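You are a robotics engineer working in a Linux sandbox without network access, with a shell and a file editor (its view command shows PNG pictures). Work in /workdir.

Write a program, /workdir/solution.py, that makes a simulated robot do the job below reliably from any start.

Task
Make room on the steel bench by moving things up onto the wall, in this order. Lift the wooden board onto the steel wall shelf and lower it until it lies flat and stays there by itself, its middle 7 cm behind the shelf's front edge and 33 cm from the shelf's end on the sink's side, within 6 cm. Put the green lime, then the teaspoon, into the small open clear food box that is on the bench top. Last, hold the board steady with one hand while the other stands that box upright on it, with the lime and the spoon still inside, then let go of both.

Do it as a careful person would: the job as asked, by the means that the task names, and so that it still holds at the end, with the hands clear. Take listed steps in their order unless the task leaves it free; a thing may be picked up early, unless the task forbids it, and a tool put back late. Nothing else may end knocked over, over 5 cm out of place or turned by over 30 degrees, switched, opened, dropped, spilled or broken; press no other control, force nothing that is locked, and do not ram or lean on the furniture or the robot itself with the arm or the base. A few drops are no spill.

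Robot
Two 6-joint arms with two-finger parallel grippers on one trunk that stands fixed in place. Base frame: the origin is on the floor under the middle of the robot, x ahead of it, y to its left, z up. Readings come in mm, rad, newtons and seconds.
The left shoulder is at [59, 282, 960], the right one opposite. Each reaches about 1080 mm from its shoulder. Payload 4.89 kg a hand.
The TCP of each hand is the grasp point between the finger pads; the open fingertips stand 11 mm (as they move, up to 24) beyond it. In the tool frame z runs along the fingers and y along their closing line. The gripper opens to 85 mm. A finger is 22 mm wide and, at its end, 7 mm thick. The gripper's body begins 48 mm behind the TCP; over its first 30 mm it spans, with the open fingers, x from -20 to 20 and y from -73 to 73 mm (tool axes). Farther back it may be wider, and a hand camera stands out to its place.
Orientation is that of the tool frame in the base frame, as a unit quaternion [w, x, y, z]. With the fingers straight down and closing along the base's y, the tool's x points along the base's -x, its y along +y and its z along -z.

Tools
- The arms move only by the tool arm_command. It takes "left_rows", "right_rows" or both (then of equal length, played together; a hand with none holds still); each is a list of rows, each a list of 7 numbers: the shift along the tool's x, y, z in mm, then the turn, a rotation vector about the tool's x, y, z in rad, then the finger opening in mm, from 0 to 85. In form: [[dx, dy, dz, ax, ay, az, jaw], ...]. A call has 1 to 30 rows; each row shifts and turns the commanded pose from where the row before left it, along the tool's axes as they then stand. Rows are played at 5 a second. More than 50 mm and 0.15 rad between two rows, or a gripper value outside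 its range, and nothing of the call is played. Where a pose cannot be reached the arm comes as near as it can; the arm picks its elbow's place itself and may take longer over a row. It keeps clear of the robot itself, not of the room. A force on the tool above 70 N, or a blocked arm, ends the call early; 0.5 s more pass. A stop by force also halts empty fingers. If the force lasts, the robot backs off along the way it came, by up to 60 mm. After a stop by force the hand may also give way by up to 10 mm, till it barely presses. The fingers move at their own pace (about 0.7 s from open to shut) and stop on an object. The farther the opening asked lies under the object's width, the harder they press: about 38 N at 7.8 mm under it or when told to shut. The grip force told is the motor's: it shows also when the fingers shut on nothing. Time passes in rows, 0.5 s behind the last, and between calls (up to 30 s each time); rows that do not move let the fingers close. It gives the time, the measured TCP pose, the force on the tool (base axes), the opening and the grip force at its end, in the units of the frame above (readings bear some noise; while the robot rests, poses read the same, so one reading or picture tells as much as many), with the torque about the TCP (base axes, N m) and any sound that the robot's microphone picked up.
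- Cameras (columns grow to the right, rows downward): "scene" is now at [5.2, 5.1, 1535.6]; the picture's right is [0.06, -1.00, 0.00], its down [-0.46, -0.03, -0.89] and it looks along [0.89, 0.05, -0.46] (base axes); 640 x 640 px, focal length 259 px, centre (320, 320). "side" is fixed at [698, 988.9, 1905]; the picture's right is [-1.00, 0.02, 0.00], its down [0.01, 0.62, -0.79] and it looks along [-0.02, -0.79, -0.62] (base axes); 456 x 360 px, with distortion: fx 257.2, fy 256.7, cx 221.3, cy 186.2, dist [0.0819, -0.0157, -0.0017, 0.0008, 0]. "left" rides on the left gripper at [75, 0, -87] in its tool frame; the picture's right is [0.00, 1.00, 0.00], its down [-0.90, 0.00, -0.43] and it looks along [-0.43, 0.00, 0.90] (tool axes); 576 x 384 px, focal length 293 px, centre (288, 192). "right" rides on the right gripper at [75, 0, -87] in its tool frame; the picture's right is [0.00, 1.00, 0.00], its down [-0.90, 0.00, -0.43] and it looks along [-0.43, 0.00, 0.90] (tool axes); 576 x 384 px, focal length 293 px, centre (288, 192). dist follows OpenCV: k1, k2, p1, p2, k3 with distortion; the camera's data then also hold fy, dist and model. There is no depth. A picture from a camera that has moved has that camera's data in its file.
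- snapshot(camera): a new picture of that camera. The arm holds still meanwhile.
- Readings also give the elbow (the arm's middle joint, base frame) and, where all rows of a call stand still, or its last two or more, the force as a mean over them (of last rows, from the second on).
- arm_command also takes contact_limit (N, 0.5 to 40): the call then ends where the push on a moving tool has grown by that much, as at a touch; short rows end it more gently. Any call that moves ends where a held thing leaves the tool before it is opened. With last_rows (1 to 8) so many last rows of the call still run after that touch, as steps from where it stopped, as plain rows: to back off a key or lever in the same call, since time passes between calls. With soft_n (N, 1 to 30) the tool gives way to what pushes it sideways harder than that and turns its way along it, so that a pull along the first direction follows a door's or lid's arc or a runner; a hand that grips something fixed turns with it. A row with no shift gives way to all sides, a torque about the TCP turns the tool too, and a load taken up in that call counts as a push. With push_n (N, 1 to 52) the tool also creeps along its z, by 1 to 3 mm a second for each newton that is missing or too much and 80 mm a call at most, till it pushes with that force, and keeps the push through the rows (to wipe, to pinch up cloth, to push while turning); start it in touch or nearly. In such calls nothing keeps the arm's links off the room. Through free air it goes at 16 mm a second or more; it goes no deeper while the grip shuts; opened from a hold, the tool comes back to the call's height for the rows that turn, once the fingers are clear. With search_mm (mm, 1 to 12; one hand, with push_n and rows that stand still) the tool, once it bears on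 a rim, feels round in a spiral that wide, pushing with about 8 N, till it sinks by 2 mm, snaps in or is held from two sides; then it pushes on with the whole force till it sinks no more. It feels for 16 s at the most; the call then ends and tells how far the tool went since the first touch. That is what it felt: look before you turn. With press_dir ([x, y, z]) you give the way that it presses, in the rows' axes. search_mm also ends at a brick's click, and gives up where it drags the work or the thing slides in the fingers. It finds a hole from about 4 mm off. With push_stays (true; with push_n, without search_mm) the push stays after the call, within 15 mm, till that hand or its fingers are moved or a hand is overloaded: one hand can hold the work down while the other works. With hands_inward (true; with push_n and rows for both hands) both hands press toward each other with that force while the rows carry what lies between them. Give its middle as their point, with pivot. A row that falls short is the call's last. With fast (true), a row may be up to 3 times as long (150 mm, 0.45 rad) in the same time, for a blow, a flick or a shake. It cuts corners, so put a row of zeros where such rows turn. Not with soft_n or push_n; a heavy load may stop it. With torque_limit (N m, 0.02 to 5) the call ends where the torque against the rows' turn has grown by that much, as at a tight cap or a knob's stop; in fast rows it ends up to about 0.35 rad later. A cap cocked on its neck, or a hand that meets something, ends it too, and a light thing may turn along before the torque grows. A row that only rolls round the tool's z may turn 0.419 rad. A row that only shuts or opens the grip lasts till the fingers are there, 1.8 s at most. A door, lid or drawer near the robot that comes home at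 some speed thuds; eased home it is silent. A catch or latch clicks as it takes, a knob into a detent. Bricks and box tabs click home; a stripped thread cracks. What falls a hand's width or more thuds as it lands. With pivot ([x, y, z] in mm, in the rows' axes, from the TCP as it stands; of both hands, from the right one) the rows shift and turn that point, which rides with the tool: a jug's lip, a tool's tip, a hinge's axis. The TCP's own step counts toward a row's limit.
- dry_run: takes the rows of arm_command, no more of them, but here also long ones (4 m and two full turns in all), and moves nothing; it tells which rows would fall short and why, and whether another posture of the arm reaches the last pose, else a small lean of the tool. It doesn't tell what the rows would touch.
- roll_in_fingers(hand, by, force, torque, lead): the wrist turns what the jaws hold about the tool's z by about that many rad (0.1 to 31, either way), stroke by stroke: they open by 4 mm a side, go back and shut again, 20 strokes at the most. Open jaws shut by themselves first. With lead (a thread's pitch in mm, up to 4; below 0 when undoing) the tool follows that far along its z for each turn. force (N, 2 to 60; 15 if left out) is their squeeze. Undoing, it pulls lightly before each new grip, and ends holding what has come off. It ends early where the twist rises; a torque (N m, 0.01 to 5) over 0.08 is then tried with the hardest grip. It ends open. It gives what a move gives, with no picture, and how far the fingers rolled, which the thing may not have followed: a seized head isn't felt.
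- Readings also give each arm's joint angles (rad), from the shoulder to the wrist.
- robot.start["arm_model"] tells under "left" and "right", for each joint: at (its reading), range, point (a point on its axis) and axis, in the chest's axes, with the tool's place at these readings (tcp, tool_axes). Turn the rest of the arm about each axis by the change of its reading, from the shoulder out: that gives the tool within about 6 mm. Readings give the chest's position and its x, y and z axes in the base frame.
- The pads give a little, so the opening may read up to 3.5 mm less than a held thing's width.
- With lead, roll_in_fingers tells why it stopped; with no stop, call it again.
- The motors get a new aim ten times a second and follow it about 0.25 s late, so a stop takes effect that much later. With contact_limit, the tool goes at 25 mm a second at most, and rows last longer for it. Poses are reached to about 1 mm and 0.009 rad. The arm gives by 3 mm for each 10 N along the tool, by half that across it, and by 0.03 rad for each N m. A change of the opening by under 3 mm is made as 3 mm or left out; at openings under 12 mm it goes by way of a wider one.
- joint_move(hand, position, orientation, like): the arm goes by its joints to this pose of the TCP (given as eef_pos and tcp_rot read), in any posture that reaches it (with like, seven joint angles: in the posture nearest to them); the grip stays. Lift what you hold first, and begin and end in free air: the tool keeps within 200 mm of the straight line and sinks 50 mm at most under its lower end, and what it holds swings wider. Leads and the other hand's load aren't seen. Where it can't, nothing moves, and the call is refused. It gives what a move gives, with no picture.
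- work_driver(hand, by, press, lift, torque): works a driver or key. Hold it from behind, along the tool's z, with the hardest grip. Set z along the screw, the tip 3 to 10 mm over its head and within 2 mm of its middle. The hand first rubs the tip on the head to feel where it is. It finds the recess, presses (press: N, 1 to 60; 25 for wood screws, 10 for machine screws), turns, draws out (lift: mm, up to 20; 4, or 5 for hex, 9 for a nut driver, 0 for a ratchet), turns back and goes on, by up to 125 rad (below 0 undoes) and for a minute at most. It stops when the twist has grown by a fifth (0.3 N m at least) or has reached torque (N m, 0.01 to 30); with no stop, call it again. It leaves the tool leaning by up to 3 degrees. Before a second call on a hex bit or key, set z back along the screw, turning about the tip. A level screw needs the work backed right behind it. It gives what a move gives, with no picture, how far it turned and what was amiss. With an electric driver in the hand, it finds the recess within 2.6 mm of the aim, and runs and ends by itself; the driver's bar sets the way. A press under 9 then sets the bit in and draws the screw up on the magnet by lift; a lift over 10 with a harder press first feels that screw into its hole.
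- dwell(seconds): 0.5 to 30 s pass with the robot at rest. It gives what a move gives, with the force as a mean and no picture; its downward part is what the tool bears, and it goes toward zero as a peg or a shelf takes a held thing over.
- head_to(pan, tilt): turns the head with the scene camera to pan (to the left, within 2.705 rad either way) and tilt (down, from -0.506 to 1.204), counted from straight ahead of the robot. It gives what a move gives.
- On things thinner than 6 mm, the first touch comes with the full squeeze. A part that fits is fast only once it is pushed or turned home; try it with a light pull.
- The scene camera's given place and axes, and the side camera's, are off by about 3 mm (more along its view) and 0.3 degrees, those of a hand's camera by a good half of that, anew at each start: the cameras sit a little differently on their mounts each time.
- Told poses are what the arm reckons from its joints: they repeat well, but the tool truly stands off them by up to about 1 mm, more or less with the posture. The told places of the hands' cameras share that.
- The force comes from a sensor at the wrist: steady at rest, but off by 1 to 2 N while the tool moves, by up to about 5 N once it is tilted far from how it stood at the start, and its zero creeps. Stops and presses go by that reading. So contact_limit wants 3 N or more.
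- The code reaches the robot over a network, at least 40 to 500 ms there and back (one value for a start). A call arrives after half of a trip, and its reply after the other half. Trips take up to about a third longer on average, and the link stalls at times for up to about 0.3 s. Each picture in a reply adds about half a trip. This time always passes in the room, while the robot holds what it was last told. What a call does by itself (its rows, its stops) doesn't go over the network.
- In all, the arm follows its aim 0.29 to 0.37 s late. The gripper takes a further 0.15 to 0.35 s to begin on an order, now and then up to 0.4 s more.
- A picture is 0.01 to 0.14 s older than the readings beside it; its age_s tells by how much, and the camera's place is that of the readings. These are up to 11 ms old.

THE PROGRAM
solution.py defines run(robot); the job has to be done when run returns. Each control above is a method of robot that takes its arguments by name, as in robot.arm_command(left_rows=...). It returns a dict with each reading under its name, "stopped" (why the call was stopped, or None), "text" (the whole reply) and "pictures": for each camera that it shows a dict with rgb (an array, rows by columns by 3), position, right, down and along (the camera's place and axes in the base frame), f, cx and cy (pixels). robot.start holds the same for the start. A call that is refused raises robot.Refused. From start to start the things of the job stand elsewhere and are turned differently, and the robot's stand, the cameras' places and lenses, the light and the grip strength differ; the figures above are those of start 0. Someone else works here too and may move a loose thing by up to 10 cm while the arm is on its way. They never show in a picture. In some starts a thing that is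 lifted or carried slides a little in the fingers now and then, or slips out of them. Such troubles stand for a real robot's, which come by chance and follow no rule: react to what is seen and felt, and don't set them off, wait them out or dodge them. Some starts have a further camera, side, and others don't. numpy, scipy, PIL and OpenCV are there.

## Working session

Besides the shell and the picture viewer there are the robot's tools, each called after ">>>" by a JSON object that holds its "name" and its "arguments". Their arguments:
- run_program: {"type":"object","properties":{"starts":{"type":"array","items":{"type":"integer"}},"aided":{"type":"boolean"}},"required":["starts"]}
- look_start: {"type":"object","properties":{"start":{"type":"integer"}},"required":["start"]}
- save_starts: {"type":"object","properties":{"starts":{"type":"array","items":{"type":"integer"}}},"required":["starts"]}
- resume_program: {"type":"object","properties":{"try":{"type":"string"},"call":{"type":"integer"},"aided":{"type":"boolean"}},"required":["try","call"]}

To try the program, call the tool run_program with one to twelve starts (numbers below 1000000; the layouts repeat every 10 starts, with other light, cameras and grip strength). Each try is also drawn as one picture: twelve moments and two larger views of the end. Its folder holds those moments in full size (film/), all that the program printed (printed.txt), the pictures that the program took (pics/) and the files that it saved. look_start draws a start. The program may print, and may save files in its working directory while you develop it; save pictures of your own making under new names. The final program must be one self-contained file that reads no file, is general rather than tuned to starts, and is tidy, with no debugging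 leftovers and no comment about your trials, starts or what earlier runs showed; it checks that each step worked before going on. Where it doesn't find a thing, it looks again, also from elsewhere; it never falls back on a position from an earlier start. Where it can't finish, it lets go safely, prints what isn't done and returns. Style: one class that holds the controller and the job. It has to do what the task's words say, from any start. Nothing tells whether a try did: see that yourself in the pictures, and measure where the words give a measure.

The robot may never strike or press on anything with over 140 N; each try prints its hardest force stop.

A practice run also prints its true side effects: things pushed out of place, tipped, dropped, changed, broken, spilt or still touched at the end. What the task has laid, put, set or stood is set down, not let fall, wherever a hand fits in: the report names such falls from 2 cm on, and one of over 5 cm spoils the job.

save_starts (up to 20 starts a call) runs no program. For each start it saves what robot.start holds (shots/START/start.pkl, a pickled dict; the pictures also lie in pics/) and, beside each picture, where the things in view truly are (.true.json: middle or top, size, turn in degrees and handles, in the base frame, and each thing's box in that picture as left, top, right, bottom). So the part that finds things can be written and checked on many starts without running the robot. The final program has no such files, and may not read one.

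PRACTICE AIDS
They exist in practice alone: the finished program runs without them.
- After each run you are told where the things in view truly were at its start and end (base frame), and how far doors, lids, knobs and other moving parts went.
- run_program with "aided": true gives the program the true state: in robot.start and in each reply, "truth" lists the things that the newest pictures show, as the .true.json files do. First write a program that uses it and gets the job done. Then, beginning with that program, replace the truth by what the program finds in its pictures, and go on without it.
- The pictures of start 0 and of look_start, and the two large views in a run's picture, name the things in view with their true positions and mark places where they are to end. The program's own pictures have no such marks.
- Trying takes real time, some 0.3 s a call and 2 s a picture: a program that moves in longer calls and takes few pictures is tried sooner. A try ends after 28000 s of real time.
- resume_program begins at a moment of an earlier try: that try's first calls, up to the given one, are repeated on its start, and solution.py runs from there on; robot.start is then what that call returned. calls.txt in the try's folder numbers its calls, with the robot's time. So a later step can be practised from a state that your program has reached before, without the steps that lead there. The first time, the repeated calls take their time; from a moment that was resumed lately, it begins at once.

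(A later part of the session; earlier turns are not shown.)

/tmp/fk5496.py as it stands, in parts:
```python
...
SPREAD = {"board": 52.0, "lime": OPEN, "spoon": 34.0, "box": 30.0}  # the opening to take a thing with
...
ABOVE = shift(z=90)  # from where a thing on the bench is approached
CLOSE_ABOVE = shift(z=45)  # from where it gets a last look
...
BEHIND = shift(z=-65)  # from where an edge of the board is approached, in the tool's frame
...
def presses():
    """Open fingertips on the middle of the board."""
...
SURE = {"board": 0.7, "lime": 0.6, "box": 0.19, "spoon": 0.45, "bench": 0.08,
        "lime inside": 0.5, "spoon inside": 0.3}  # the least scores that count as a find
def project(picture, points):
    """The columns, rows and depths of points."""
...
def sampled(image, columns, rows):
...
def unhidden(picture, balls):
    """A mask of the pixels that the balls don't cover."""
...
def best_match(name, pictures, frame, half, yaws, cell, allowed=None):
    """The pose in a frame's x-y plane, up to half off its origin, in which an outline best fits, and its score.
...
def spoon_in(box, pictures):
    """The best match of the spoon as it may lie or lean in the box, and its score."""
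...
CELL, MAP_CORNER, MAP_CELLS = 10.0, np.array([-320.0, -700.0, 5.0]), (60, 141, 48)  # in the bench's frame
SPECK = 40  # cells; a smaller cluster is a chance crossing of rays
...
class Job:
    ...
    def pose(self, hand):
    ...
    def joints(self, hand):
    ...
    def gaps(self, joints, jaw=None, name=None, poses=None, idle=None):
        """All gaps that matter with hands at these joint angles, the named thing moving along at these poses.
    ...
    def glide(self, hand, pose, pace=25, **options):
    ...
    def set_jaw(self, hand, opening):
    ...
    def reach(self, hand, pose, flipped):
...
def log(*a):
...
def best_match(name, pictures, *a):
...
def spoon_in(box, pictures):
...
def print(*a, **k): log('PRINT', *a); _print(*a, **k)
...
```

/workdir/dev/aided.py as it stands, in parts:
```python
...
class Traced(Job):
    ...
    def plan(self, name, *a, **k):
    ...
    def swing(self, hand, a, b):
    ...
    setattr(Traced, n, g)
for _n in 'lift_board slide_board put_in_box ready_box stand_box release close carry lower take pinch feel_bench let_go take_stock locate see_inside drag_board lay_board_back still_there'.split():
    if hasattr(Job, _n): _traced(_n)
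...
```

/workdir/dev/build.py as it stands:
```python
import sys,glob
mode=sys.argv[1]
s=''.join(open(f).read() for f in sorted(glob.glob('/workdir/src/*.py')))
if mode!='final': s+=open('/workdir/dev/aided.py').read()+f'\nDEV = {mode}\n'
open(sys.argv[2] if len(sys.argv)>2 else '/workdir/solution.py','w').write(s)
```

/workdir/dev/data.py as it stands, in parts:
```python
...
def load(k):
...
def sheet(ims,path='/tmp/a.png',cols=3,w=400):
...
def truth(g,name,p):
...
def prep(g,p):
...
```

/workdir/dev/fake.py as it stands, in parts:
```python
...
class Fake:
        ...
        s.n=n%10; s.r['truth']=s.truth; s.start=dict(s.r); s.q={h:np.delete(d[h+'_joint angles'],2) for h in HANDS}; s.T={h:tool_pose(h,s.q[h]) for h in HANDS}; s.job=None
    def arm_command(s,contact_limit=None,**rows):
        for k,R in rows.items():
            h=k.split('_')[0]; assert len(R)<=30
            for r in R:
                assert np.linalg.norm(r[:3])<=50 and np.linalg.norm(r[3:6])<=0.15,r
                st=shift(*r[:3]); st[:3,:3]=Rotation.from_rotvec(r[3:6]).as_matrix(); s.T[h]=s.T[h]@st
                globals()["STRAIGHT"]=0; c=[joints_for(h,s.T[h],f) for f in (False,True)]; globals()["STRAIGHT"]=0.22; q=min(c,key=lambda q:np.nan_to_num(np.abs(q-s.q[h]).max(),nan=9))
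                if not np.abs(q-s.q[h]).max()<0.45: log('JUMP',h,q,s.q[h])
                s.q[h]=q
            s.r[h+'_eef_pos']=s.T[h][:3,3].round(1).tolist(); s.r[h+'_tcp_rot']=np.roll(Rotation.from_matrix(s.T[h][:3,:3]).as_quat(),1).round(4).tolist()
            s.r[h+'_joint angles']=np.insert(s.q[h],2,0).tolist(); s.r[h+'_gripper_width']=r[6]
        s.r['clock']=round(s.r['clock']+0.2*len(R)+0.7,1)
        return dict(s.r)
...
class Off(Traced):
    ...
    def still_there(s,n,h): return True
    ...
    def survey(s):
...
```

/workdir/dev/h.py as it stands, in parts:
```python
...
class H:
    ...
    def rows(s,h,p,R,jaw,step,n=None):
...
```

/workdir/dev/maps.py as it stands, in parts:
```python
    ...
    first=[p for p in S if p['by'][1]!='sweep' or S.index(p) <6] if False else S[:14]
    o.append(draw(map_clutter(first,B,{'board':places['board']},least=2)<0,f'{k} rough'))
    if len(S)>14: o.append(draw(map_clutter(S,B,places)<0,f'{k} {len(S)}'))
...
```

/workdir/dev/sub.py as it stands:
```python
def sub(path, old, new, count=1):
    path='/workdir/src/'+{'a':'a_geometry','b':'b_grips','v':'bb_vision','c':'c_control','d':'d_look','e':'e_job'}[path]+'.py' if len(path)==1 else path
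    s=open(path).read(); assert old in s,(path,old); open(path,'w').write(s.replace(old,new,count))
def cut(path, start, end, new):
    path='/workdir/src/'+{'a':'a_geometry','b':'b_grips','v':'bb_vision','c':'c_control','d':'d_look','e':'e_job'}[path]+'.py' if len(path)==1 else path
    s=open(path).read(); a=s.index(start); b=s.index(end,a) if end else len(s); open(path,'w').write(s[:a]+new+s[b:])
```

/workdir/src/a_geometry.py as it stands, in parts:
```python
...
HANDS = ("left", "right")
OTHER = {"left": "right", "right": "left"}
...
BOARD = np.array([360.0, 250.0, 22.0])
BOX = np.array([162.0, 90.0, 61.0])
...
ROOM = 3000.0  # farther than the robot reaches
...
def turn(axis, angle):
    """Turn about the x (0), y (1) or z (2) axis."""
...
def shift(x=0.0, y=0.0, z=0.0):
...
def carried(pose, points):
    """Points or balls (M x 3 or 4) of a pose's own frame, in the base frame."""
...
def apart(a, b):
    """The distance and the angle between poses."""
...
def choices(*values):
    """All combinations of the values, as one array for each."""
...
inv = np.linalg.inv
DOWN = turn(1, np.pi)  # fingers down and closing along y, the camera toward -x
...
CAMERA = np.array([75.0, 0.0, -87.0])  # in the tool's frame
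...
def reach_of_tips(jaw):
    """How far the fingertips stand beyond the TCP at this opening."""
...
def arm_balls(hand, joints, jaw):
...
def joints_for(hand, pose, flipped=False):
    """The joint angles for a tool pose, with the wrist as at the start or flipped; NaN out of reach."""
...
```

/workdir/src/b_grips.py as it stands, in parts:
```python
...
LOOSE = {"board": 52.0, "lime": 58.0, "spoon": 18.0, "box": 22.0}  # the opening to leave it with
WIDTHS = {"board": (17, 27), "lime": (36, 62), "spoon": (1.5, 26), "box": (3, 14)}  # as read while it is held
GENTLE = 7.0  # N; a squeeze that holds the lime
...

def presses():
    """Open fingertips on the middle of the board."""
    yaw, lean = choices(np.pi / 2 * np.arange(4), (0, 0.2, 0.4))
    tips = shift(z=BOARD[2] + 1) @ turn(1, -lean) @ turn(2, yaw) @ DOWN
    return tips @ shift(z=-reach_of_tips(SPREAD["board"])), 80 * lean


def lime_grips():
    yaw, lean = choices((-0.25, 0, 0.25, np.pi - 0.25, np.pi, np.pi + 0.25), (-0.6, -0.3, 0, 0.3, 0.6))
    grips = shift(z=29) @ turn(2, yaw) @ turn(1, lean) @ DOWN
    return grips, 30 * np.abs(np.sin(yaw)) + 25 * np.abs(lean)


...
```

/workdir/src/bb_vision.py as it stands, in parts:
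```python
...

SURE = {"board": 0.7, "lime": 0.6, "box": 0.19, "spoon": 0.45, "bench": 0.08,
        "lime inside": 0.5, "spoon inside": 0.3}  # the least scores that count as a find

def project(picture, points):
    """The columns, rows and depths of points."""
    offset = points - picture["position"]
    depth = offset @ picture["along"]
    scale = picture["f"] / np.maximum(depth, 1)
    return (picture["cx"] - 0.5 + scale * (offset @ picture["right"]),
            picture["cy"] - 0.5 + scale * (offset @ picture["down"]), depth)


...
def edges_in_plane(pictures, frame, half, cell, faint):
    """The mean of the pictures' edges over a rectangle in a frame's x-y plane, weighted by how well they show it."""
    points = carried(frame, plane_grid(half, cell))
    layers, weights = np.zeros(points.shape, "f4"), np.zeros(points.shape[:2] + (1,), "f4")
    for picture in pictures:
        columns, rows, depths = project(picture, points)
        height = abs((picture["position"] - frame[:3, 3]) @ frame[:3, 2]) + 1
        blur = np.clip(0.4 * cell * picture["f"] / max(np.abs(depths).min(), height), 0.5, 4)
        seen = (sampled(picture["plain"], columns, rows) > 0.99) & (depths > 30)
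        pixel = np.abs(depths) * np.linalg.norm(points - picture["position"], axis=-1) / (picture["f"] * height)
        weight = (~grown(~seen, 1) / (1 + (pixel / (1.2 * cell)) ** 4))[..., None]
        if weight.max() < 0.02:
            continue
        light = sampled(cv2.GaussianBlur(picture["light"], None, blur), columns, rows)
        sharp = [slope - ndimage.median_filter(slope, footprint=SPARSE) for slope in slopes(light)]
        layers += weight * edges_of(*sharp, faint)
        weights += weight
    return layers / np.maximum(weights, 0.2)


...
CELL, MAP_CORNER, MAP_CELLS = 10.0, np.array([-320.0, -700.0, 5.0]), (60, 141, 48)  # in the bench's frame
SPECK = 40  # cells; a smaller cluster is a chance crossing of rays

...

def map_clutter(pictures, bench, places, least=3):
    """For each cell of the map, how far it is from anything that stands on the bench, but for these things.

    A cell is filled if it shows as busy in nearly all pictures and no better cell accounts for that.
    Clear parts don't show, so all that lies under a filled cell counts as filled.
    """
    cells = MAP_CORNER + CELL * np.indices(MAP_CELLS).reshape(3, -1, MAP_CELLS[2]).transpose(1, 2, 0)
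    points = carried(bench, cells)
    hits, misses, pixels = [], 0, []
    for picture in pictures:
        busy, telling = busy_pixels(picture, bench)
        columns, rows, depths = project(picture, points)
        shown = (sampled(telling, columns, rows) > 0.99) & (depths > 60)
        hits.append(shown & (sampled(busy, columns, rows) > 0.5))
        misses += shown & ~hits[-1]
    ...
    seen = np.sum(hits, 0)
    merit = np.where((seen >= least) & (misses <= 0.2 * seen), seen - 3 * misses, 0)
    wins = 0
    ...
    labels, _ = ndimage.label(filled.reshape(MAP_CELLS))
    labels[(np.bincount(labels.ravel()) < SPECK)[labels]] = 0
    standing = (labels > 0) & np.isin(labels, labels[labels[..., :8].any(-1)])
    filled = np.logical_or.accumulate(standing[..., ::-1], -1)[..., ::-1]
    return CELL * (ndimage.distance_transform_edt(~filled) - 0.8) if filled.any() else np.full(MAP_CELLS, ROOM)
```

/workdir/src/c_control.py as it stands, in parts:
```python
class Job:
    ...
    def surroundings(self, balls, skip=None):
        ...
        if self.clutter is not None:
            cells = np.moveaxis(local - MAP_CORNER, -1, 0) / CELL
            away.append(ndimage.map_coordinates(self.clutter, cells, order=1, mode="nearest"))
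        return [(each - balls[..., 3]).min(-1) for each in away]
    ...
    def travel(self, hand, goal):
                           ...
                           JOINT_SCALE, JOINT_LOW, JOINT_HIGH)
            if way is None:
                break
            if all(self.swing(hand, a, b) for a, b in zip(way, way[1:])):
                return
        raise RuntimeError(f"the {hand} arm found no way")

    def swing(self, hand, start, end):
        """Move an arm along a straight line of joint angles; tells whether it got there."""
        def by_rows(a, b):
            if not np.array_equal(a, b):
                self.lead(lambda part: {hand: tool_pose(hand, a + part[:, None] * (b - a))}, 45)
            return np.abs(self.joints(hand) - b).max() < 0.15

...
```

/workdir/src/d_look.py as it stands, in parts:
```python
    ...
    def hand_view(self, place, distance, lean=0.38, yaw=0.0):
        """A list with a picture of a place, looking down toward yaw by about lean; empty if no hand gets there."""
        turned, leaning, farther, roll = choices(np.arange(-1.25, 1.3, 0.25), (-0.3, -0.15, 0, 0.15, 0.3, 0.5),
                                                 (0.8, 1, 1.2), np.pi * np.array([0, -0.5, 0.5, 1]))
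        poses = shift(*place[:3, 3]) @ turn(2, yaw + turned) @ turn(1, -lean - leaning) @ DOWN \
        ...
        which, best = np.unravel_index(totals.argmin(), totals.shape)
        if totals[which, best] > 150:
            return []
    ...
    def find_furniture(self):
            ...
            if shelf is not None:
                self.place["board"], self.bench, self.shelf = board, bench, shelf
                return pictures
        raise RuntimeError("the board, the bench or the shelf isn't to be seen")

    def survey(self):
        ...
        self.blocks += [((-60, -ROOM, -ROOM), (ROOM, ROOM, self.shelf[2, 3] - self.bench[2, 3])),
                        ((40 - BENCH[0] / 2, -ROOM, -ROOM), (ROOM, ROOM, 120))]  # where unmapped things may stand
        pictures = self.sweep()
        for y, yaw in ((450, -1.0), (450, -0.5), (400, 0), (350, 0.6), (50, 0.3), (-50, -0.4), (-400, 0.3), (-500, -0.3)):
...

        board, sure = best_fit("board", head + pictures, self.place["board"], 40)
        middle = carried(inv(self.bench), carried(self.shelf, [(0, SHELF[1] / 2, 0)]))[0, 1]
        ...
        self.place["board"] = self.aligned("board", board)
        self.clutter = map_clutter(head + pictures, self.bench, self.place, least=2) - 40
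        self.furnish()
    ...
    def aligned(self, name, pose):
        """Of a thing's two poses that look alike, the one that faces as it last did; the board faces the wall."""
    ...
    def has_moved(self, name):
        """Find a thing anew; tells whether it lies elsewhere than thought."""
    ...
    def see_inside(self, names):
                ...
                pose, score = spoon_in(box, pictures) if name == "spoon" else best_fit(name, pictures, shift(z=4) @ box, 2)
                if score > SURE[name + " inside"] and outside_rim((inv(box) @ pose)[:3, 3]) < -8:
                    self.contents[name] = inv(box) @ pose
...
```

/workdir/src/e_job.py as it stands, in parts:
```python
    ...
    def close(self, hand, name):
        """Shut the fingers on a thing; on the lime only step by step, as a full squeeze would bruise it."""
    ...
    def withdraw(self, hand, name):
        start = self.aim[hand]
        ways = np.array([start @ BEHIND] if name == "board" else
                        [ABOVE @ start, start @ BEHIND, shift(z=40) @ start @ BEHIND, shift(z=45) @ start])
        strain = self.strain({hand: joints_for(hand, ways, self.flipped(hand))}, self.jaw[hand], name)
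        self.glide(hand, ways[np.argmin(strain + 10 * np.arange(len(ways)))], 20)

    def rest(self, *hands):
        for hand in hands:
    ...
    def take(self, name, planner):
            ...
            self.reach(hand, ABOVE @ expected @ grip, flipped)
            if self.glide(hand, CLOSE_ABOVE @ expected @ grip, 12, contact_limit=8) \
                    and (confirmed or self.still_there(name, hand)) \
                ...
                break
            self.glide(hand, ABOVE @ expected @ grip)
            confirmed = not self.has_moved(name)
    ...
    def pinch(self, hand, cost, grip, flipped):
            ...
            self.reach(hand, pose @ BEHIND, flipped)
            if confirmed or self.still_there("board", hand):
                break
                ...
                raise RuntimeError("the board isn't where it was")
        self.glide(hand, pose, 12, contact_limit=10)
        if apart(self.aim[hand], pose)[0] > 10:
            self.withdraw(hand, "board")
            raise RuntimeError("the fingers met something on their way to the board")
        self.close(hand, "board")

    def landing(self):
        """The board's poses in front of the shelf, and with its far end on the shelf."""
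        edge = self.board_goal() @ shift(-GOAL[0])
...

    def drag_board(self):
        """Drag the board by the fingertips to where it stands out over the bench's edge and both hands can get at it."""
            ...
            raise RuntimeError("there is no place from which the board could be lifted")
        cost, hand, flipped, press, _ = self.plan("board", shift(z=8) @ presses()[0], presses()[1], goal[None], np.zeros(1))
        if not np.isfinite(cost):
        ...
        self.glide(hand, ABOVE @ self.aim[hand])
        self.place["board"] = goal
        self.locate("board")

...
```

View /tmp/a.png

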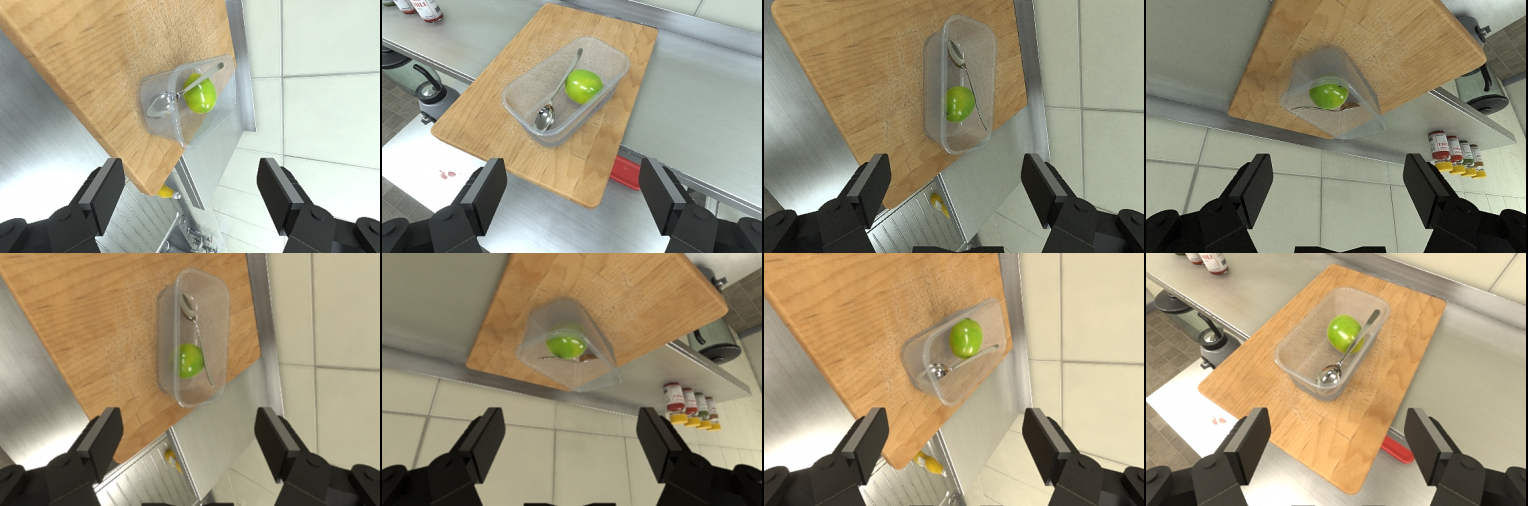

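```bash
cd /workdir && cat > /tmp/b4.py <<'EOF'
exec(open('/workdir/dev/replay.py').read())
def relit(p,w): return dict(p,light=np.log((p['rgb']*np.array(w,'f4')).sum(-1)+10))
for k in (130,134,137,139):
    A=load(k); I=[i for i,p in enumerate(A) if 'see_inside' in p['by'] and 'close_views' in p['by'] and p['by'][2]=='see_inside']
    pairs=[(a,b) for a,b in zip(I[::2],I[1::2]) if b==a+1][:7]
    for a,b in pairs:
        V=[prep(g,A[a]),prep(g,A[b])]; T=truth(g,'box',V[1]); 
        if T is None: continue
        T[2,3]=900 if T[2,3]<1000 else 1432
        sp=truth(g,'spoon',V[1]); inside=sp is not None and np.linalg.norm(sp[:3,3]-T[:3,3])<70
        out=[]
        for w in ((1/3,1/3,1/3),(0.1,0.2,0.7),(0,0,1)):
            W=[relit(p,w) for p in V]
            P,s=best_match('box',W,T@shift(z=BOX[2]),(60,60),np.arange(0,np.pi,0.07),2.5)
            out.append(f"box {s:.2f} e{np.linalg.norm((P-T)[:2,3]):.0f} spoon {spoon_in(T,W)[1]:.2f}")
        print(k,a,'shelf' if T[2,3]>1000 else 'bench','IN ' if inside else 'out',' | '.join(out),flush=True)
EOF
python /tmp/b4.py
```

```text
130 27 bench out box 0.56 e4 spoon 0.10 | box 0.56 e4 spoon 0.09 | box 0.55 e4 spoon 0.09
130 32 bench out box 0.59 e4 spoon 0.08 | box 0.58 e4 spoon 0.08 | box 0.58 e4 spoon 0.08
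130 34 bench out box 0.55 e4 spoon 0.09 | box 0.55 e4 spoon 0.09 | box 0.55 e4 spoon 0.09
130 40 bench IN  box 0.54 e4 spoon 0.56 | box 0.53 e4 spoon 0.57 | box 0.53 e4 spoon 0.58
130 47 shelf IN  box 0.14 e6 spoon 0.35 | box 0.23 e4 spoon 0.35 | box 0.27 e2 spoon 0.33
134 24 bench out box 0.59 e3 spoon 0.16 | box 0.60 e3 spoon 0.17 | box 0.60 e3 spoon 0.17
134 28 bench out box 0.59 e3 spoon 0.12 | box 0.60 e3 spoon 0.13 | box 0.60 e3 spoon 0.14
134 32 bench IN  box 0.54 e3 spoon 0.50 | box 0.54 e3 spoon 0.50 | box 0.54 e3 spoon 0.51
134 41 shelf IN  box 0.08 e7 spoon 0.11 | box 0.13 e8 spoon 0.13 | box 0.16 e5 spoon 0.14
134 43 shelf IN  box 0.21 e4 spoon 0.33 | box 0.30 e2 spoon 0.34 | box 0.33 e2 spoon 0.32
137 27 bench out box 0.53 e0 spoon 0.21 | box 0.53 e3 spoon 0.22 | box 0.53 e3 spoon 0.23
137 31 bench out box 0.56 e0 spoon 0.09 | box 0.56 e0 spoon 0.09 | box 0.57 e0 spoon 0.09
137 35 bench IN  box 0.59 e0 spoon 0.49 | box 0.60 e0 spoon 0.49 | box 0.60 e0 spoon 0.50
137 44 shelf IN  box 0.18 e9 spoon 0.29 | box 0.21 e9 spoon 0.30 | box 0.23 e6 spoon 0.29
137 46 shelf IN  box 0.18 e9 spoon 0.29 | box 0.21 e9 spoon 0.30 | box 0.23 e6 spoon 0.30
137 68 shelf IN  box 0.16 e9 spoon 0.27 | box 0.20 e7 spoon 0.28 | box 0.22 e6 spoon 0.28
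137 70 shelf IN  box 0.18 e9 spoon 0.29 | box 0.28 e5 spoon 0.31 | box 0.30 e6 spoon 0.31
139 26 bench out box 0.56 e0 spoon 0.21 | box 0.56 e0 spoon 0.22 | box 0.56 e0 spoon 0.23
139 30 bench out box 0.52 e0 spoon 0.15 | box 0.51 e0 spoon 0.16 | box 0.51 e0 spoon 0.16
139 34 bench IN  box 0.53 e0 spoon 0.46 | box 0.53 e0 spoon 0.48 | box 0.53 e0 spoon 0.49
139 41 shelf IN  box 0.14 e4 spoon 0.31 | box 0.27 e4 spoon 0.35 | box 0.32 e4 spoon 0.35
```

```bash
cd /workdir && grep -B32 -m1 "PRINT Mishap" runs/019_start135/log.txt | grep -v "left p" | sed 's/ M\[[^]]*\]//; s/: the force on the tool changed.*as the tool got/ CONTACT/' | cut -c1-200; grep "plan box" runs/019_start135/log.txt | tail -1; grep -B22 -A3 -m1 "PRINT Mishap" runs/019_start130/log.txt | dev/lg | cut -c1-190
```

```text
   t592.9 n6    right p[ 356. -514. 1242.] q[-0.76 -0.45  1.66  1.2   1.56 -0.02] F[0.1, 0.1, -1.4] w30.4 g0.0
   t599.1 n27    right p[ 495.  -95. 1050.] q[ 0.28 -0.08  2.07  2.41  1.34 -0.16] F[0.6, -1.5, -0.3] w30.4 g0.0
   t600.3 n2    right p[ 496.  -95. 1050.] q[ 0.28 -0.08  2.07  2.4   1.34 -0.16] F[0.7, -1.4, -0.2] w30.4 g0.0
   t603.1 n7    right p[ 496.  -95. 1005.] q[ 0.28 -0.03  2.15  2.54  1.34 -0.16] F[0.1, -1.8, 0.3] w30.4 g0.1
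still_there box right
 view 36 right [ 407. -153. 1049.] [ 0.63  0.47 -0.62]
 match box 1 0.23 err [-3 -6  0 -4]
   t606.8 n8    right p[496. -95. 960.] q[ 0.28  0.05  2.21  2.68  1.34 -0.16] F[0.7, -1.3, 0.6] w30.4 g0.0
close right box
   t609.2 n6    right p[496. -95. 960.] q[ 0.28  0.05  2.21  2.68  1.34 -0.16] F[0.6, -1.0, 0.3] w7.1 g23.9
   t611.2 n6    right p[496. -95. 985.] q[ 0.28  0.    2.18  2.6   1.33 -0.16] F[-0.1, -1.5, -2.4] w7.1 g23.8
carry box [ 587.98 -137.1  1453.75    0.02    0.  ]
   t618.0 n23    right p[ 339. -182. 1307.] q[ 0.39 -0.53  1.71  1.65  1.65  0.48] F[1.4, -1.6, -2.1] w7.1 g23.8
   t621.6 n14    right p[ 361. -244. 1509.] q[-0.13 -0.29  0.9   0.97  1.24 -0.39] F[0.6, -1.2, -2.0] w7.1 g23.9
   t623.5 n5    right p[ 420. -219. 1512.] q[ 0.02 -0.16  0.83  1.09  1.32 -0.19] F[0.5, -1.8, -1.7] w7.1 g24.0
   t626.3 n10    right p[ 549. -181. 1515.] q[0.17 0.19 0.48 1.14 1.49 0.2 ] F[0.8, -1.2, -2.1] w7.1 g24.1
lower box [ 587.98 -137.1  1428.75    0.02    0.  ]
   t628.1 n5    right p[ 549. -181. 1498.] q[0.17 0.13 0.63 1.23 1.5  0.2 ] F[1.1, -1.4, -1.1] w7.1 g23.9
   t630.5 n17 SHORT stopped in row 9 (right hand) CONTACT  right p[ 549. -181. 1492.] q[0.17 0.11 0.67 1.26 1.5  0.2 ] F[1.9, -1.4, 0.2] w7.1 g23.3
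release right
   t632.9 n6    right p[ 549. -181. 1492.] q[0.17 0.11 0.67 1.26 1.5  0.2 ] F[1.2, -1.3, 0.3] w22.0 g0.1
   t634.8 n8 SHORT  ['right hand out of reach, approached as far as the arm can: row 5 (row 5: joint 3 at its end (1 is at the shoulder); short by 10.0 mm and 0.0 rad)'] right p[ 549. -181. 1543.] q[0
release left
take_stock
locate board
   t658.0 n6    right p[ 549. -181. 1543.] q[0.17 0.39 0.03 0.9  1.5  0.2 ] F[1.6, -1.8, -0.2] w84.8 g0.1
PRINT Mishap: the right arm found no way.
 plan box 64.3 right False grip [-36. -42.  59.] z [ 0.43  0.13 -0.89] x [-0.9   0.07 -0.43] goal [ 587.98 -137.1  1428.75    0.02    0.  ] cpu 0.36
 view 28 L [ 610 26 1185.] [ 0.38 0.23 -0.89]
 match box 2 0.57 err [ 3 -1 0 -1]
 fit lime 2 0.96 err [ 1 -1 0 1]
put_in_box spoon
ready_box
 plan box 72.79 R False grip [36 42 59.] z [-0.87 -0.07 -0.49] x [-0.5 0.13 0.86] goal [ 862.46 -185.03 1430.08 2.82 0 ] cpu 0.28
 plan spoon 184.85 L False grip [-11.49 0 25.76] z [ 0.15 0 -0.99] x [ 0.99 -0 0.15] goal [675.08 71.23 944.89 2.79 -0.7 ] cpu 0.32
take spoon
 plan spoon 184.85 L False grip [-11.49 0 25.76] z [ 0.15 0 -0.99] x [ 0.99 -0 0.15] goal [675.08 71.23 944.89 2.79 -0.7 ] cpu 0.32
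 t490.1 n6 L p[ 676 66 1098.] F[0.5, 0.1, -0.5] M[-0.01, 0.07, -0.01] w33.7 g0.1
 t498.7 n34 L p[ 640 525 1016.] F[-0.4, -0.6, 0.3] M[0.09, -0.05, 0.01] w33.7 g0.0
 t500.0 n2 L p[ 640 525 1016.] F[-0.2, -0.5, 0.2] M[0.07, -0.03, 0.01] w33.7 g0.1
 t502.9 n7 L p[640 525 971.] F[-0.3, -0.6, -0.2] M[0.09, -0.01, 0.01] w33.7 g0.0
still_there spoon L
 view 29 L [ 700 518 1069.] [-0.28 0.03 -0.96]
 match spoon 1 0.71 err [-2 -1 0 1]
 t507.0 n7 L p[640 525 932.] F[0.0, -0.4, -0.8] M[0.05, -0.02, 0.02] w33.7 g0.1
feel_bench L
 t510.1 n19 SHORT stopped in row 12 (L hand) CONTACT L p[640 525 925.] F[-0.2, 0.0, -0.2] M[0.0, -0.04, -0.01] w33.7 g0.0
 t511.4 n2 L p[640 525 926.] F[-0.7, -0.1, -0.5] M[0.02, -0.09, 0.0] w33.7 g0.1
close L spoon
 t514.1 n6 L p[640 525 926.] F[-0.5, 0.0, -0.5] M[0.0, -0.07, -0.01] w0.0 g24.1
PRINT Mishap: the L hand doesn't hold the spoon.
let_go
release L
 t516.6 n6 L p[640 525 926.] F[-0.4, 0.0, -0.6] M[-0.01, -0.05, 0.0] w18.0 g0.1
```

```bash
cd /workdir && for f in runs/01[3679]_*/log.txt; do grep -A2 "^close .* spoon" $f | grep -o "w[-0-9.]* g[0-9.]*$" | tr '\n' ' ' | sed "s|^\(.\)|${f:5:12} \1|"; grep "plan spoon" $f | tail -1 | grep -o "grip.* x " ; done 2>/dev/null| cut -c1-150; python - <<'EOF'
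exec(open('/workdir/dev/replay.py').read())
S=load(130)
for i in range(28,40):
    p=S[i]; t=p['truth'].get('teaspoon'); print(i,p['by'][:3],t and (t['centre'],t['yaw'],t['tilt']))
sheet([S[i]['rgb'] for i in (29,38,40)],cols=3,w=480)
EOF
```

```text
013_start110 w6.0 g37.8 w6.0 g37.4 grip [ 4.51  0.   25.76] z [ 0.15  0.   -0.99] x 
013_start113 w6.0 g28.3 w6.0 g27.9 grip [-2.17  0.   26.84] z [ 0.43  0.   -0.9 ] x 
013_start116 w5.9 g31.1 w5.9 g32.1 grip [ 4.51  0.   25.76] z [ 0.15  0.   -0.99] x 
013_start118 w7.3 g41.3 w7.3 g40.9 grip [-11.49   0.    25.76] z [ 0.15  0.   -0.99] x 
013_start119 w6.0 g20.3 w6.0 g20.2 grip [ 4.51  0.   25.76] z [ 0.15  0.   -0.99] x 
016_start111 w6.0 g38.4 w6.0 g37.5 grip [ 4.51  0.   25.76] z [ 0.15  0.   -0.99] x 
016_start112 w5.9 g35.8 w5.9 g36.2 grip [ 4.51  0.   25.76] z [ 0.15  0.   -0.99] x 
016_start114 w6.0 g19.6 w6.0 g18.8 grip [ 4.51  0.   25.76] z [ 0.15  0.   -0.99] x 
016_start115 w6.1 g37.1 w6.1 g37.0 grip [ 1.09  0.   26.59] z [ 0.3   0.   -0.96] x 
016_start117 w6.1 g38.0 w6.1 g37.8 grip [11.49  0.   25.76] z [-0.15  0.   -0.99] x 
016_start118 w5.9 g40.1 w5.9 g40.2 grip [ 4.51  0.   25.76] z [ 0.15  0.   -0.99] x 
017_start129 w6.9 g30.0 w6.9 g30.3 grip [-8.    0.   24.38] z [ 0.  0. -1.] x 
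019_start130 w0.0 g24.1 w6.8 g29.3 w6.8 g29.7 grip [-14.91   0.    26.59] z [ 0.3   0.   -0.96] x 
019_start134 w6.8 g36.1 w6.8 g35.8 grip [-11.49   0.    25.76] z [ 0.15  0.   -0.99] x 
019_start135 w7.1 g23.1 w7.1 g23.5 grip [-11.49   0.    25.76] z [ 0.15  0.   -0.99] x 
019_start137 w5.9 g36.9 w5.9 g36.9 grip [ 8.    0.   24.38] z [-0.  0. -1.] x 
019_start139 w6.7 g23.4 w6.7 g22.6 grip [-11.49   0.    25.76] z [ 0.15  0.   -0.99] x 
28 ['hand_view', 'close_views', 'see_inside'] ([651.0, 523.0, 907.0], -11.0, 0)
29 ['still_there', 'take', 'put_in_box'] ([651.0, 523.0, 907.0], -11.0, 0)
30 ['hand_view', 'close_views', 'locate'] ([722.0, 520.0, 907.0], -11.0, 0)
31 ['hand_view', 'close_views', 'locate'] ([722.0, 520.0, 907.0], -11.0, 0)
32 ['hand_view', 'close_views', 'see_inside'] ([722.0, 520.0, 907.0], -11.0, 0)
33 ['hand_view', 'close_views', 'see_inside'] ([722.0, 520.0, 907.0], -11.0, 0)
34 ['hand_view', 'close_views', 'see_inside'] ([722.0, 520.0, 907.0], -11.0, 0)
35 ['hand_view', 'close_views', 'see_inside'] ([722.0, 520.0, 907.0], -11.0, 0)
36 ['hand_view', 'close_views', 'locate'] ([722.0, 520.0, 907.0], -11.0, 0)
37 ['hand_view', 'close_views', 'locate'] ([722.0, 520.0, 907.0], -11.0, 0)
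38 ['still_there', 'take', 'put_in_box'] ([722.0, 520.0, 907.0], -11.0, 0)
39 ['still_there', 'put_in_box', 'run'] ([674.0, 72.0, 1012.0], 159.0, 40)
```

View /tmp/a.png

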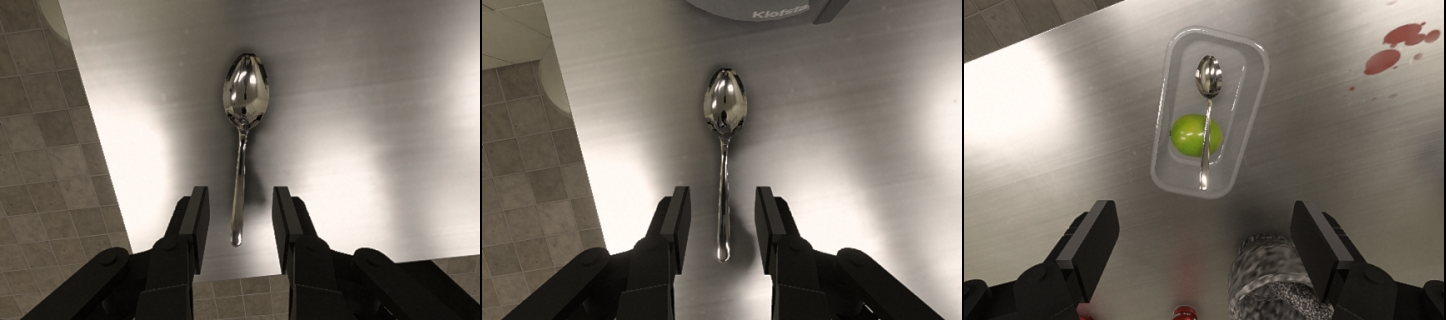

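```bash
cd /workdir && cat > /tmp/e2.py <<'EOF'
exec(open('/workdir/dev/sub.py').read())
# clutter
sub('c','''            cells = np.moveaxis(local - MAP_CORNER, -1, 0) / CELL
            away.append(ndimage.map_coordinates(self.clutter, cells, order=1, mode="nearest"))''',
'''            cells = (local - MAP_CORNER) / CELL
            within = np.clip(cells, 0, np.array(MAP_CELLS) - 1)
            away.append(ndimage.map_coordinates(self.clutter, np.moveaxis(within, -1, 0), order=1, mode="nearest")
                        + 0.7 * CELL * np.linalg.norm(cells - within, axis=-1))''')
sub('v','''SPECK = 40  # cells; a smaller cluster is a chance crossing of rays''','''SPECK = 130  # sightings of its cells beyond the second; a cluster with fewer is a chance crossing of rays''')
sub('v','places, least=3):','places):')
sub('v','(seen >= least)','(seen >= 3)')
sub('v','(depths > 60)','(depths > 120)')
cut('v','''    labels[(np.bincount''','''    return CELL *''','''    solid = (labels > 0) & (np.bincount(labels.ravel(), seen.ravel() - 2) > SPECK)[labels]
    filled = np.logical_or.accumulate(solid[..., ::-1], -1)[..., ::-1]
''')
sub('d',', least=2) - 40',') - 40')
# edges from the blue light
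sub('v','''        light = sampled(cv2.GaussianBlur(picture["light"], None, blur), columns, rows)''',
'''        blue = np.log(picture["rgb"] @ np.float32((0, 0.2, 0.8)) + 10)  # the clear box shows best in blue
        light = sampled(cv2.GaussianBlur(blue, None, blur), columns, rows)''')
cut('v','SURE = {','\n\ndef project','''SURE = {"board": 0.55, "lime": 0.6, "box": 0.19, "spoon": 0.45, "bench": 0.08,
        "lime inside": 0.4, "spoon inside": 0.37}  # the least scores that count as a find
''')
sub('d','''                if score > SURE[name + " inside"] and outside_rim''','''                least = SURE[name + " inside"] * (0.65 if name in self.contents else 1)
                if score > least and outside_rim''')
sub('b','"spoon": (1.5, 26)','"spoon": (2, 13)')
# withdraw, unstick
cut('e','''        ways = np.array([start @ BEHIND] if''','''    def rest(''','''        ways = np.array([start @ BEHIND] if name == "board" else
                        [shift(z=35) @ start, shift(z=40) @ start @ BEHIND, start @ BEHIND, ABOVE @ start])
        strain = self.strain({hand: joints_for(hand, ways, self.flipped(hand))}, self.jaw[hand], name)
        self.glide(hand, ways[np.argmin(strain - 10 * np.arange(len(ways)))], 20)

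''')
sub('c','''            if way is None:
                break
            if all(self.swing(hand, a, b) for a, b in zip(way, way[1:])):
                return
        raise RuntimeError(f"the {hand} arm found no way")
''','''            if way is None:
                self.make_room(hand)
            elif all(self.swing(hand, a, b) for a, b in zip(way, way[1:])):
                return
        raise RuntimeError(f"the {hand} arm found no way")

    def make_room(self, hand):
        """Edge a hand a little toward where it has more room."""
        poses = shift(*choices(*[(0, -15, 15)] * 3)) @ self.pose(hand)
        room = self.gaps({hand: joints_for(hand, poses, self.flipped(hand))}).min(-1)
        self.glide(hand, poses[room.argmax()], 8, contact_limit=8)
''')
sub('d','if totals[which, best] > 150:','if totals[which, best] > 250:')
# the look with the fingers round the thing
cut('e','''            if self.glide(hand, CLOSE_ABOVE''','''            self.glide(hand, ABOVE @ expected @ grip)''','''            stops = CLOSE_ABOVE @ expected @ grip, shift(z=6 * (name == "spoon")) @ expected @ grip
            if all(self.glide(hand, stop, 10, contact_limit=6) and (confirmed or self.still_there(name, hand))
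                   for stop in stops):
                break
''')
cut('e','''            if confirmed or self.still_there("board", hand):''','''        self.close(hand, "board")''','''            self.glide(hand, pose, 12, contact_limit=10)
            arrived = apart(self.aim[hand], pose)[0] < 10
            if arrived and (confirmed or self.still_there("board", hand)):
                break
            self.withdraw(hand, "board")
            if not arrived or self.has_moved("board"):
                raise RuntimeError("the fingers didn't find the board where it was")
''')
# touch and drag
cut('b','def presses():','\n\ndef lime_grips','''def hovers():
    """Open fingertips well over the middle of the board."""
    yaw, lean = choices(np.pi / 2 * np.arange(4), (0, 0.2, 0.4))
    tips = shift(z=BOARD[2] + HOVER) @ turn(1, -lean) @ turn(2, yaw) @ DOWN
    return tips @ shift(z=-reach_of_tips(SPREAD["board"])), 80 * lean
''')
sub('b','''EASY = ''','''HOVER = 100.0  # from how high the fingertips come down on the board
EASY = ''')
cut('e','''        cost, hand, flipped, press, _ = self.plan("board"''','''        self.place["board"] = goal
        self.locate''','''        hand = self.touch_board(goal)
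        self.glide(hand, goal @ inv(self.place["board"]) @ self.aim[hand], 5, push_n=25)
        self.glide(hand, ABOVE @ self.aim[hand])
''')
sub('e','''    def drag_board(self):''','''    def touch_board(self, goal):
        """Set the fingertips of a hand that could follow it to a goal on the board, which tells its true height."""
        cost, hand, flipped, hover, _ = self.plan("board", *hovers(), goal[None], np.zeros(1))
        if not np.isfinite(cost):
            raise RuntimeError("no hand gets to the board's middle")
        self.rest(OTHER[hand])
        self.set_jaw(hand, SPREAD["board"])
        touch = shift(z=-HOVER) @ self.place["board"] @ hover
        self.reach(hand, shift(z=HOVER) @ touch, flipped)
        if not self.glide(hand, shift(z=20) @ touch, 10, contact_limit=6) \\
                or self.glide(hand, shift(z=-22) @ touch, 2, contact_limit=4):
            self.glide(hand, ABOVE @ self.aim[hand])
            raise RuntimeError("the fingertips didn't find the board where it was")
        self.place["board"] = shift(z=self.aim[hand][2, 3] - touch[2, 3]) @ self.place["board"]
        return hand

    def drag_board(self):''')
sub('d','''(ROOM, ROOM, 120))]  # where unmapped things may stand
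''','''(ROOM, ROOM, 90))]  # where unmapped things may stand
        hand = self.touch_board(self.place["board"])
        self.glide(hand, shift(z=HOVER) @ self.aim[hand])
''')
sub('d','''self.place["board"], 40)''','''self.place["board"], 0.5)''')
sub('d','''                self.place["board"], self.bench, self.shelf = board, bench, shelf
                return pictures''','''                self.bench, self.shelf = bench, shelf
                self.place["board"] = self.aligned("board", board)
                return pictures''')
sub('d','''        self.place["board"], self.bench, self.shelf = board, bench, shelf
        self.place["board"] = self.aligned("board", board)
''','''        self.place["board"], self.bench, self.shelf = self.aligned("board", board), bench, shelf
''')
sub('/workdir/dev/aided.py','drag_board lay_board_back','drag_board touch_board make_room lay_board_back')
sub('/workdir/dev/fake.py','''    def arm_command(s,contact_limit=None,**rows):
        for k,R in rows.items():''','''    def arm_command(s,contact_limit=None,push_n=None,**rows):
        import inspect
        s.r['stopped']='touch' if contact_limit==4 and any(f.function=='touch_board' for f in inspect.stack()) else None
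        if s.r['stopped']: rows={k:[[0,0,0,0,0,0,R[0][6]],[*(s.T[k.split('_')[0]][:3,:3].T@(0,0,-20)),0,0,0,R[0][6]]] for k,R in rows.items()}
        for k,R in rows.items():''')
sub('/workdir/dev/maps.py',',least=2)',')')
EOF
python /tmp/e2.py && python dev/maps.py 130 131 132 134 135 137 139 112 114 118 122 129 2>&1 | tail -3
```

```text
(no output)
```

View /tmp/a.png

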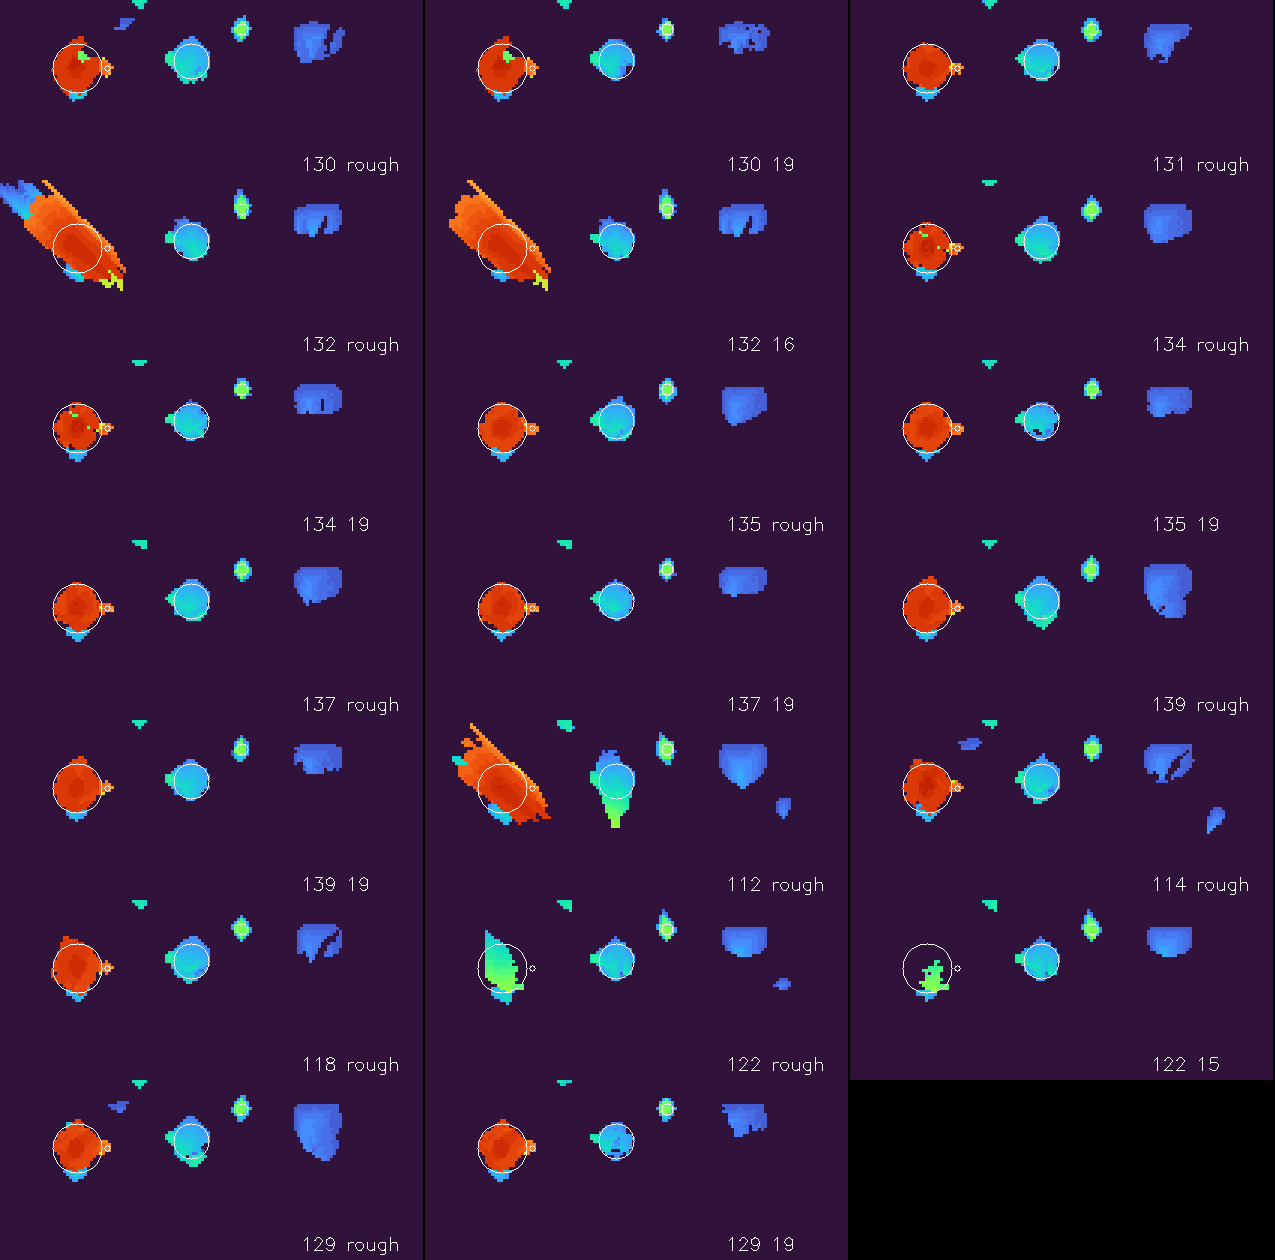

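```bash
cd /workdir && cat > /tmp/w1.py <<'EOF'
import sys; sys.argv=['x']; sys.path.insert(0,'/workdir/dev')
exec(open('/workdir/dev/fake.py').read().split("if __name__")[0])
os.chdir('/tmp'); SEED=0
def cam(T):
    a=np.array([-0.43,0,0.9]);a/=np.linalg.norm(a); r=np.array([0,1.,0]); d=np.cross(a,r); R=T[:3,:3]
    return dict(position=carried(T,[CAMERA])[0],along=R@a,right=R@r,down=R@d,f=293,cx=288,cy=192,rgb=np.zeros((384,576,3),'u1'))
class V(Off):
    def find_furniture(s):
        p=super().find_furniture(); s.true=s.bench.copy(); s.bench=shift(*s.e[:3])@s.bench; s.shelf=shift(*s.e[3:])@s.shelf; return p
    def snap(s,c):
        if c!='scene':
            p=cam(s.pose(c)); free=unhidden(p,np.vstack([arm_balls(h,s.joints(h),85) for h in HANDS]))
            lid=carried(s.true,[(48+x,450+y,360) for x,y in ((0,0),(60,0),(-60,0),(0,60),(0,-60))]); u,v,d=project(p,lid)
            n=sum(0<=a<576 and 0<=b<384 and dd>120 and free[int(b),int(a)] for a,b,dd in zip(u,v,d))
            o=lid[0]-p['position']; s.out.append(f"{np.degrees(np.arctan2(o[1],o[0])):.0f}:{n}" if n else '-')
        return super().snap(c)
    def sweep(s,*a):
        if a: raise KeyError
        return super().sweep()
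rng=np.random.default_rng(1)
for n in (2,2,2,2,2,2,1,1,3,3,8,0):
    j=V(Fake(n)); j.e=rng.normal(size=6)*(5,4,2,8,5,8); j.out=[]
    try: j.survey()
    except KeyError: pass
    print(n,j.e.round(),len(j.out),' '.join(j.out))
EOF
python /tmp/w1.py
```

```text
2 [  2.   3.   1. -10.   5.   4.] 12 - - - - - -44:5 8:5 45:5 53:5 - - -
2 [-3.  2.  1.  2.  0.  4.] 10 - - - - - 44:5 53:5 - - -
2 [-4. -1. -1.  5.  0. -2.] 10 - - - - - 44:5 53:5 - - -
2 [-4. -1.  0. -2.  6.  8.] 10 - - - - - 44:5 53:5 - - -
2 [-14.  -8.  -0.  -3.   1.   2.] 10 - - - - - 44:5 53:5 - - -
2 [11. -4. -1. 16.  3.  5.] 13 - - - - - -58:5 -29:5 10:4 46:4 54:5 - - -
1 [-3. -7.  0.  1. -6. -5.] 13 - - - - - -57:5 -28:5 9:5 45:5 54:5 - 72:4 -
1 [-0. -4. -0.  1.  0. -4.] 13 - - - - - -57:5 -28:5 8:5 45:5 54:5 - 72:4 -
3 [ 3.  4.  1. -7.  4. -4.] 13 - - - - - -58:5 -29:5 7:5 45:5 53:5 - - -
3 [ 4. -4.  2. -0. -6. -3.] 13 - - - - - -58:5 -29:5 8:5 45:5 54:5 - - -
8 [ 0.  1. -2. -9.  1. -4.] 13 - - - - - -58:5 -29:5 7:5 45:5 53:5 - - -
0 [ 1.  3. -3.  2.  6. -2.] 13 - - - - - -58:5 -29:5 7:5 44:5 53:5 - - -
```

```bash
cd /workdir && cat > /tmp/e3.py <<'EOF'
exec(open('/workdir/dev/sub.py').read())
sub('d','''choices(np.arange(-1.25, 1.3, 0.25), (-0.3, -0.15, 0, 0.15, 0.3, 0.5),
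                                                 (0.8, 1, 1.2), np.pi''','''choices(np.arange(-1.25, 1.3, 0.25), np.arange(-0.6, 0.5, 0.15),
                                                 (0.8, 1, 1.2, 1.4), np.pi''')
EOF
python /tmp/e3.py; sed -i 's/s.out.append(f"{np.degrees(np.arctan2(o\[1\],o\[0\])):.0f}:{n}"/s.out.append(f"{np.degrees(np.arctan2(o[1],o[0])):.0f}\/{o[2]:.0f}:{n}"/' /tmp/w1.py; python /tmp/w1.py
```

```text
2 [  2.   3.   1. -10.   5.   4.] 12 - - - - - -44/-114:5 8/-114:5 45/-3:5 53/-3:5 - - -
2 [-3.  2.  1.  2.  0.  4.] 10 - - - - - 44/-3:5 53/-3:5 - - -
2 [-4. -1. -1.  5.  0. -2.] 10 - - - - - 44/-1:5 53/-1:5 - - -
2 [-4. -1.  0. -2.  6.  8.] 10 - - - - - 44/-2:5 53/-2:5 - - -
2 [-14.  -8.  -0.  -3.   1.   2.] 10 - - - - - 44/-2:5 53/-2:5 - - -
2 [11. -4. -1. 16.  3.  5.] 13 - - - - - -58/-40:5 -29/-113:5 10/-113:4 46/-1:4 54/-1:5 - - -
1 [-3. -7.  0.  1. -6. -5.] 13 - - - - - -57/-41:5 -28/-2:5 9/-61:5 45/-2:5 54/-2:5 - 72/-2:4 -
1 [-0. -4. -0.  1.  0. -4.] 13 - - - - - -57/-40:5 -28/-2:5 8/-60:5 45/-2:5 54/-2:5 - 72/-2:4 -
3 [ 3.  4.  1. -7.  4. -4.] 13 - - - - - -58/60:5 -29/-3:5 7/-61:5 45/-3:5 53/-3:5 - - -
3 [ 4. -4.  2. -0. -6. -3.] 13 - - - - - -58/59:5 -29/-4:5 8/-62:5 45/-4:5 54/-4:5 - - -
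8 [ 0.  1. -2. -9.  1. -4.] 13 - - - - - -58/-38:5 -29/0:5 7/-59:5 45/0:5 53/0:5 - - -
0 [ 1.  3. -3.  2.  6. -2.] 13 - - - - - -58/64:5 -29/2:5 7/2:5 44/2:5 53/1:5 - - -
```

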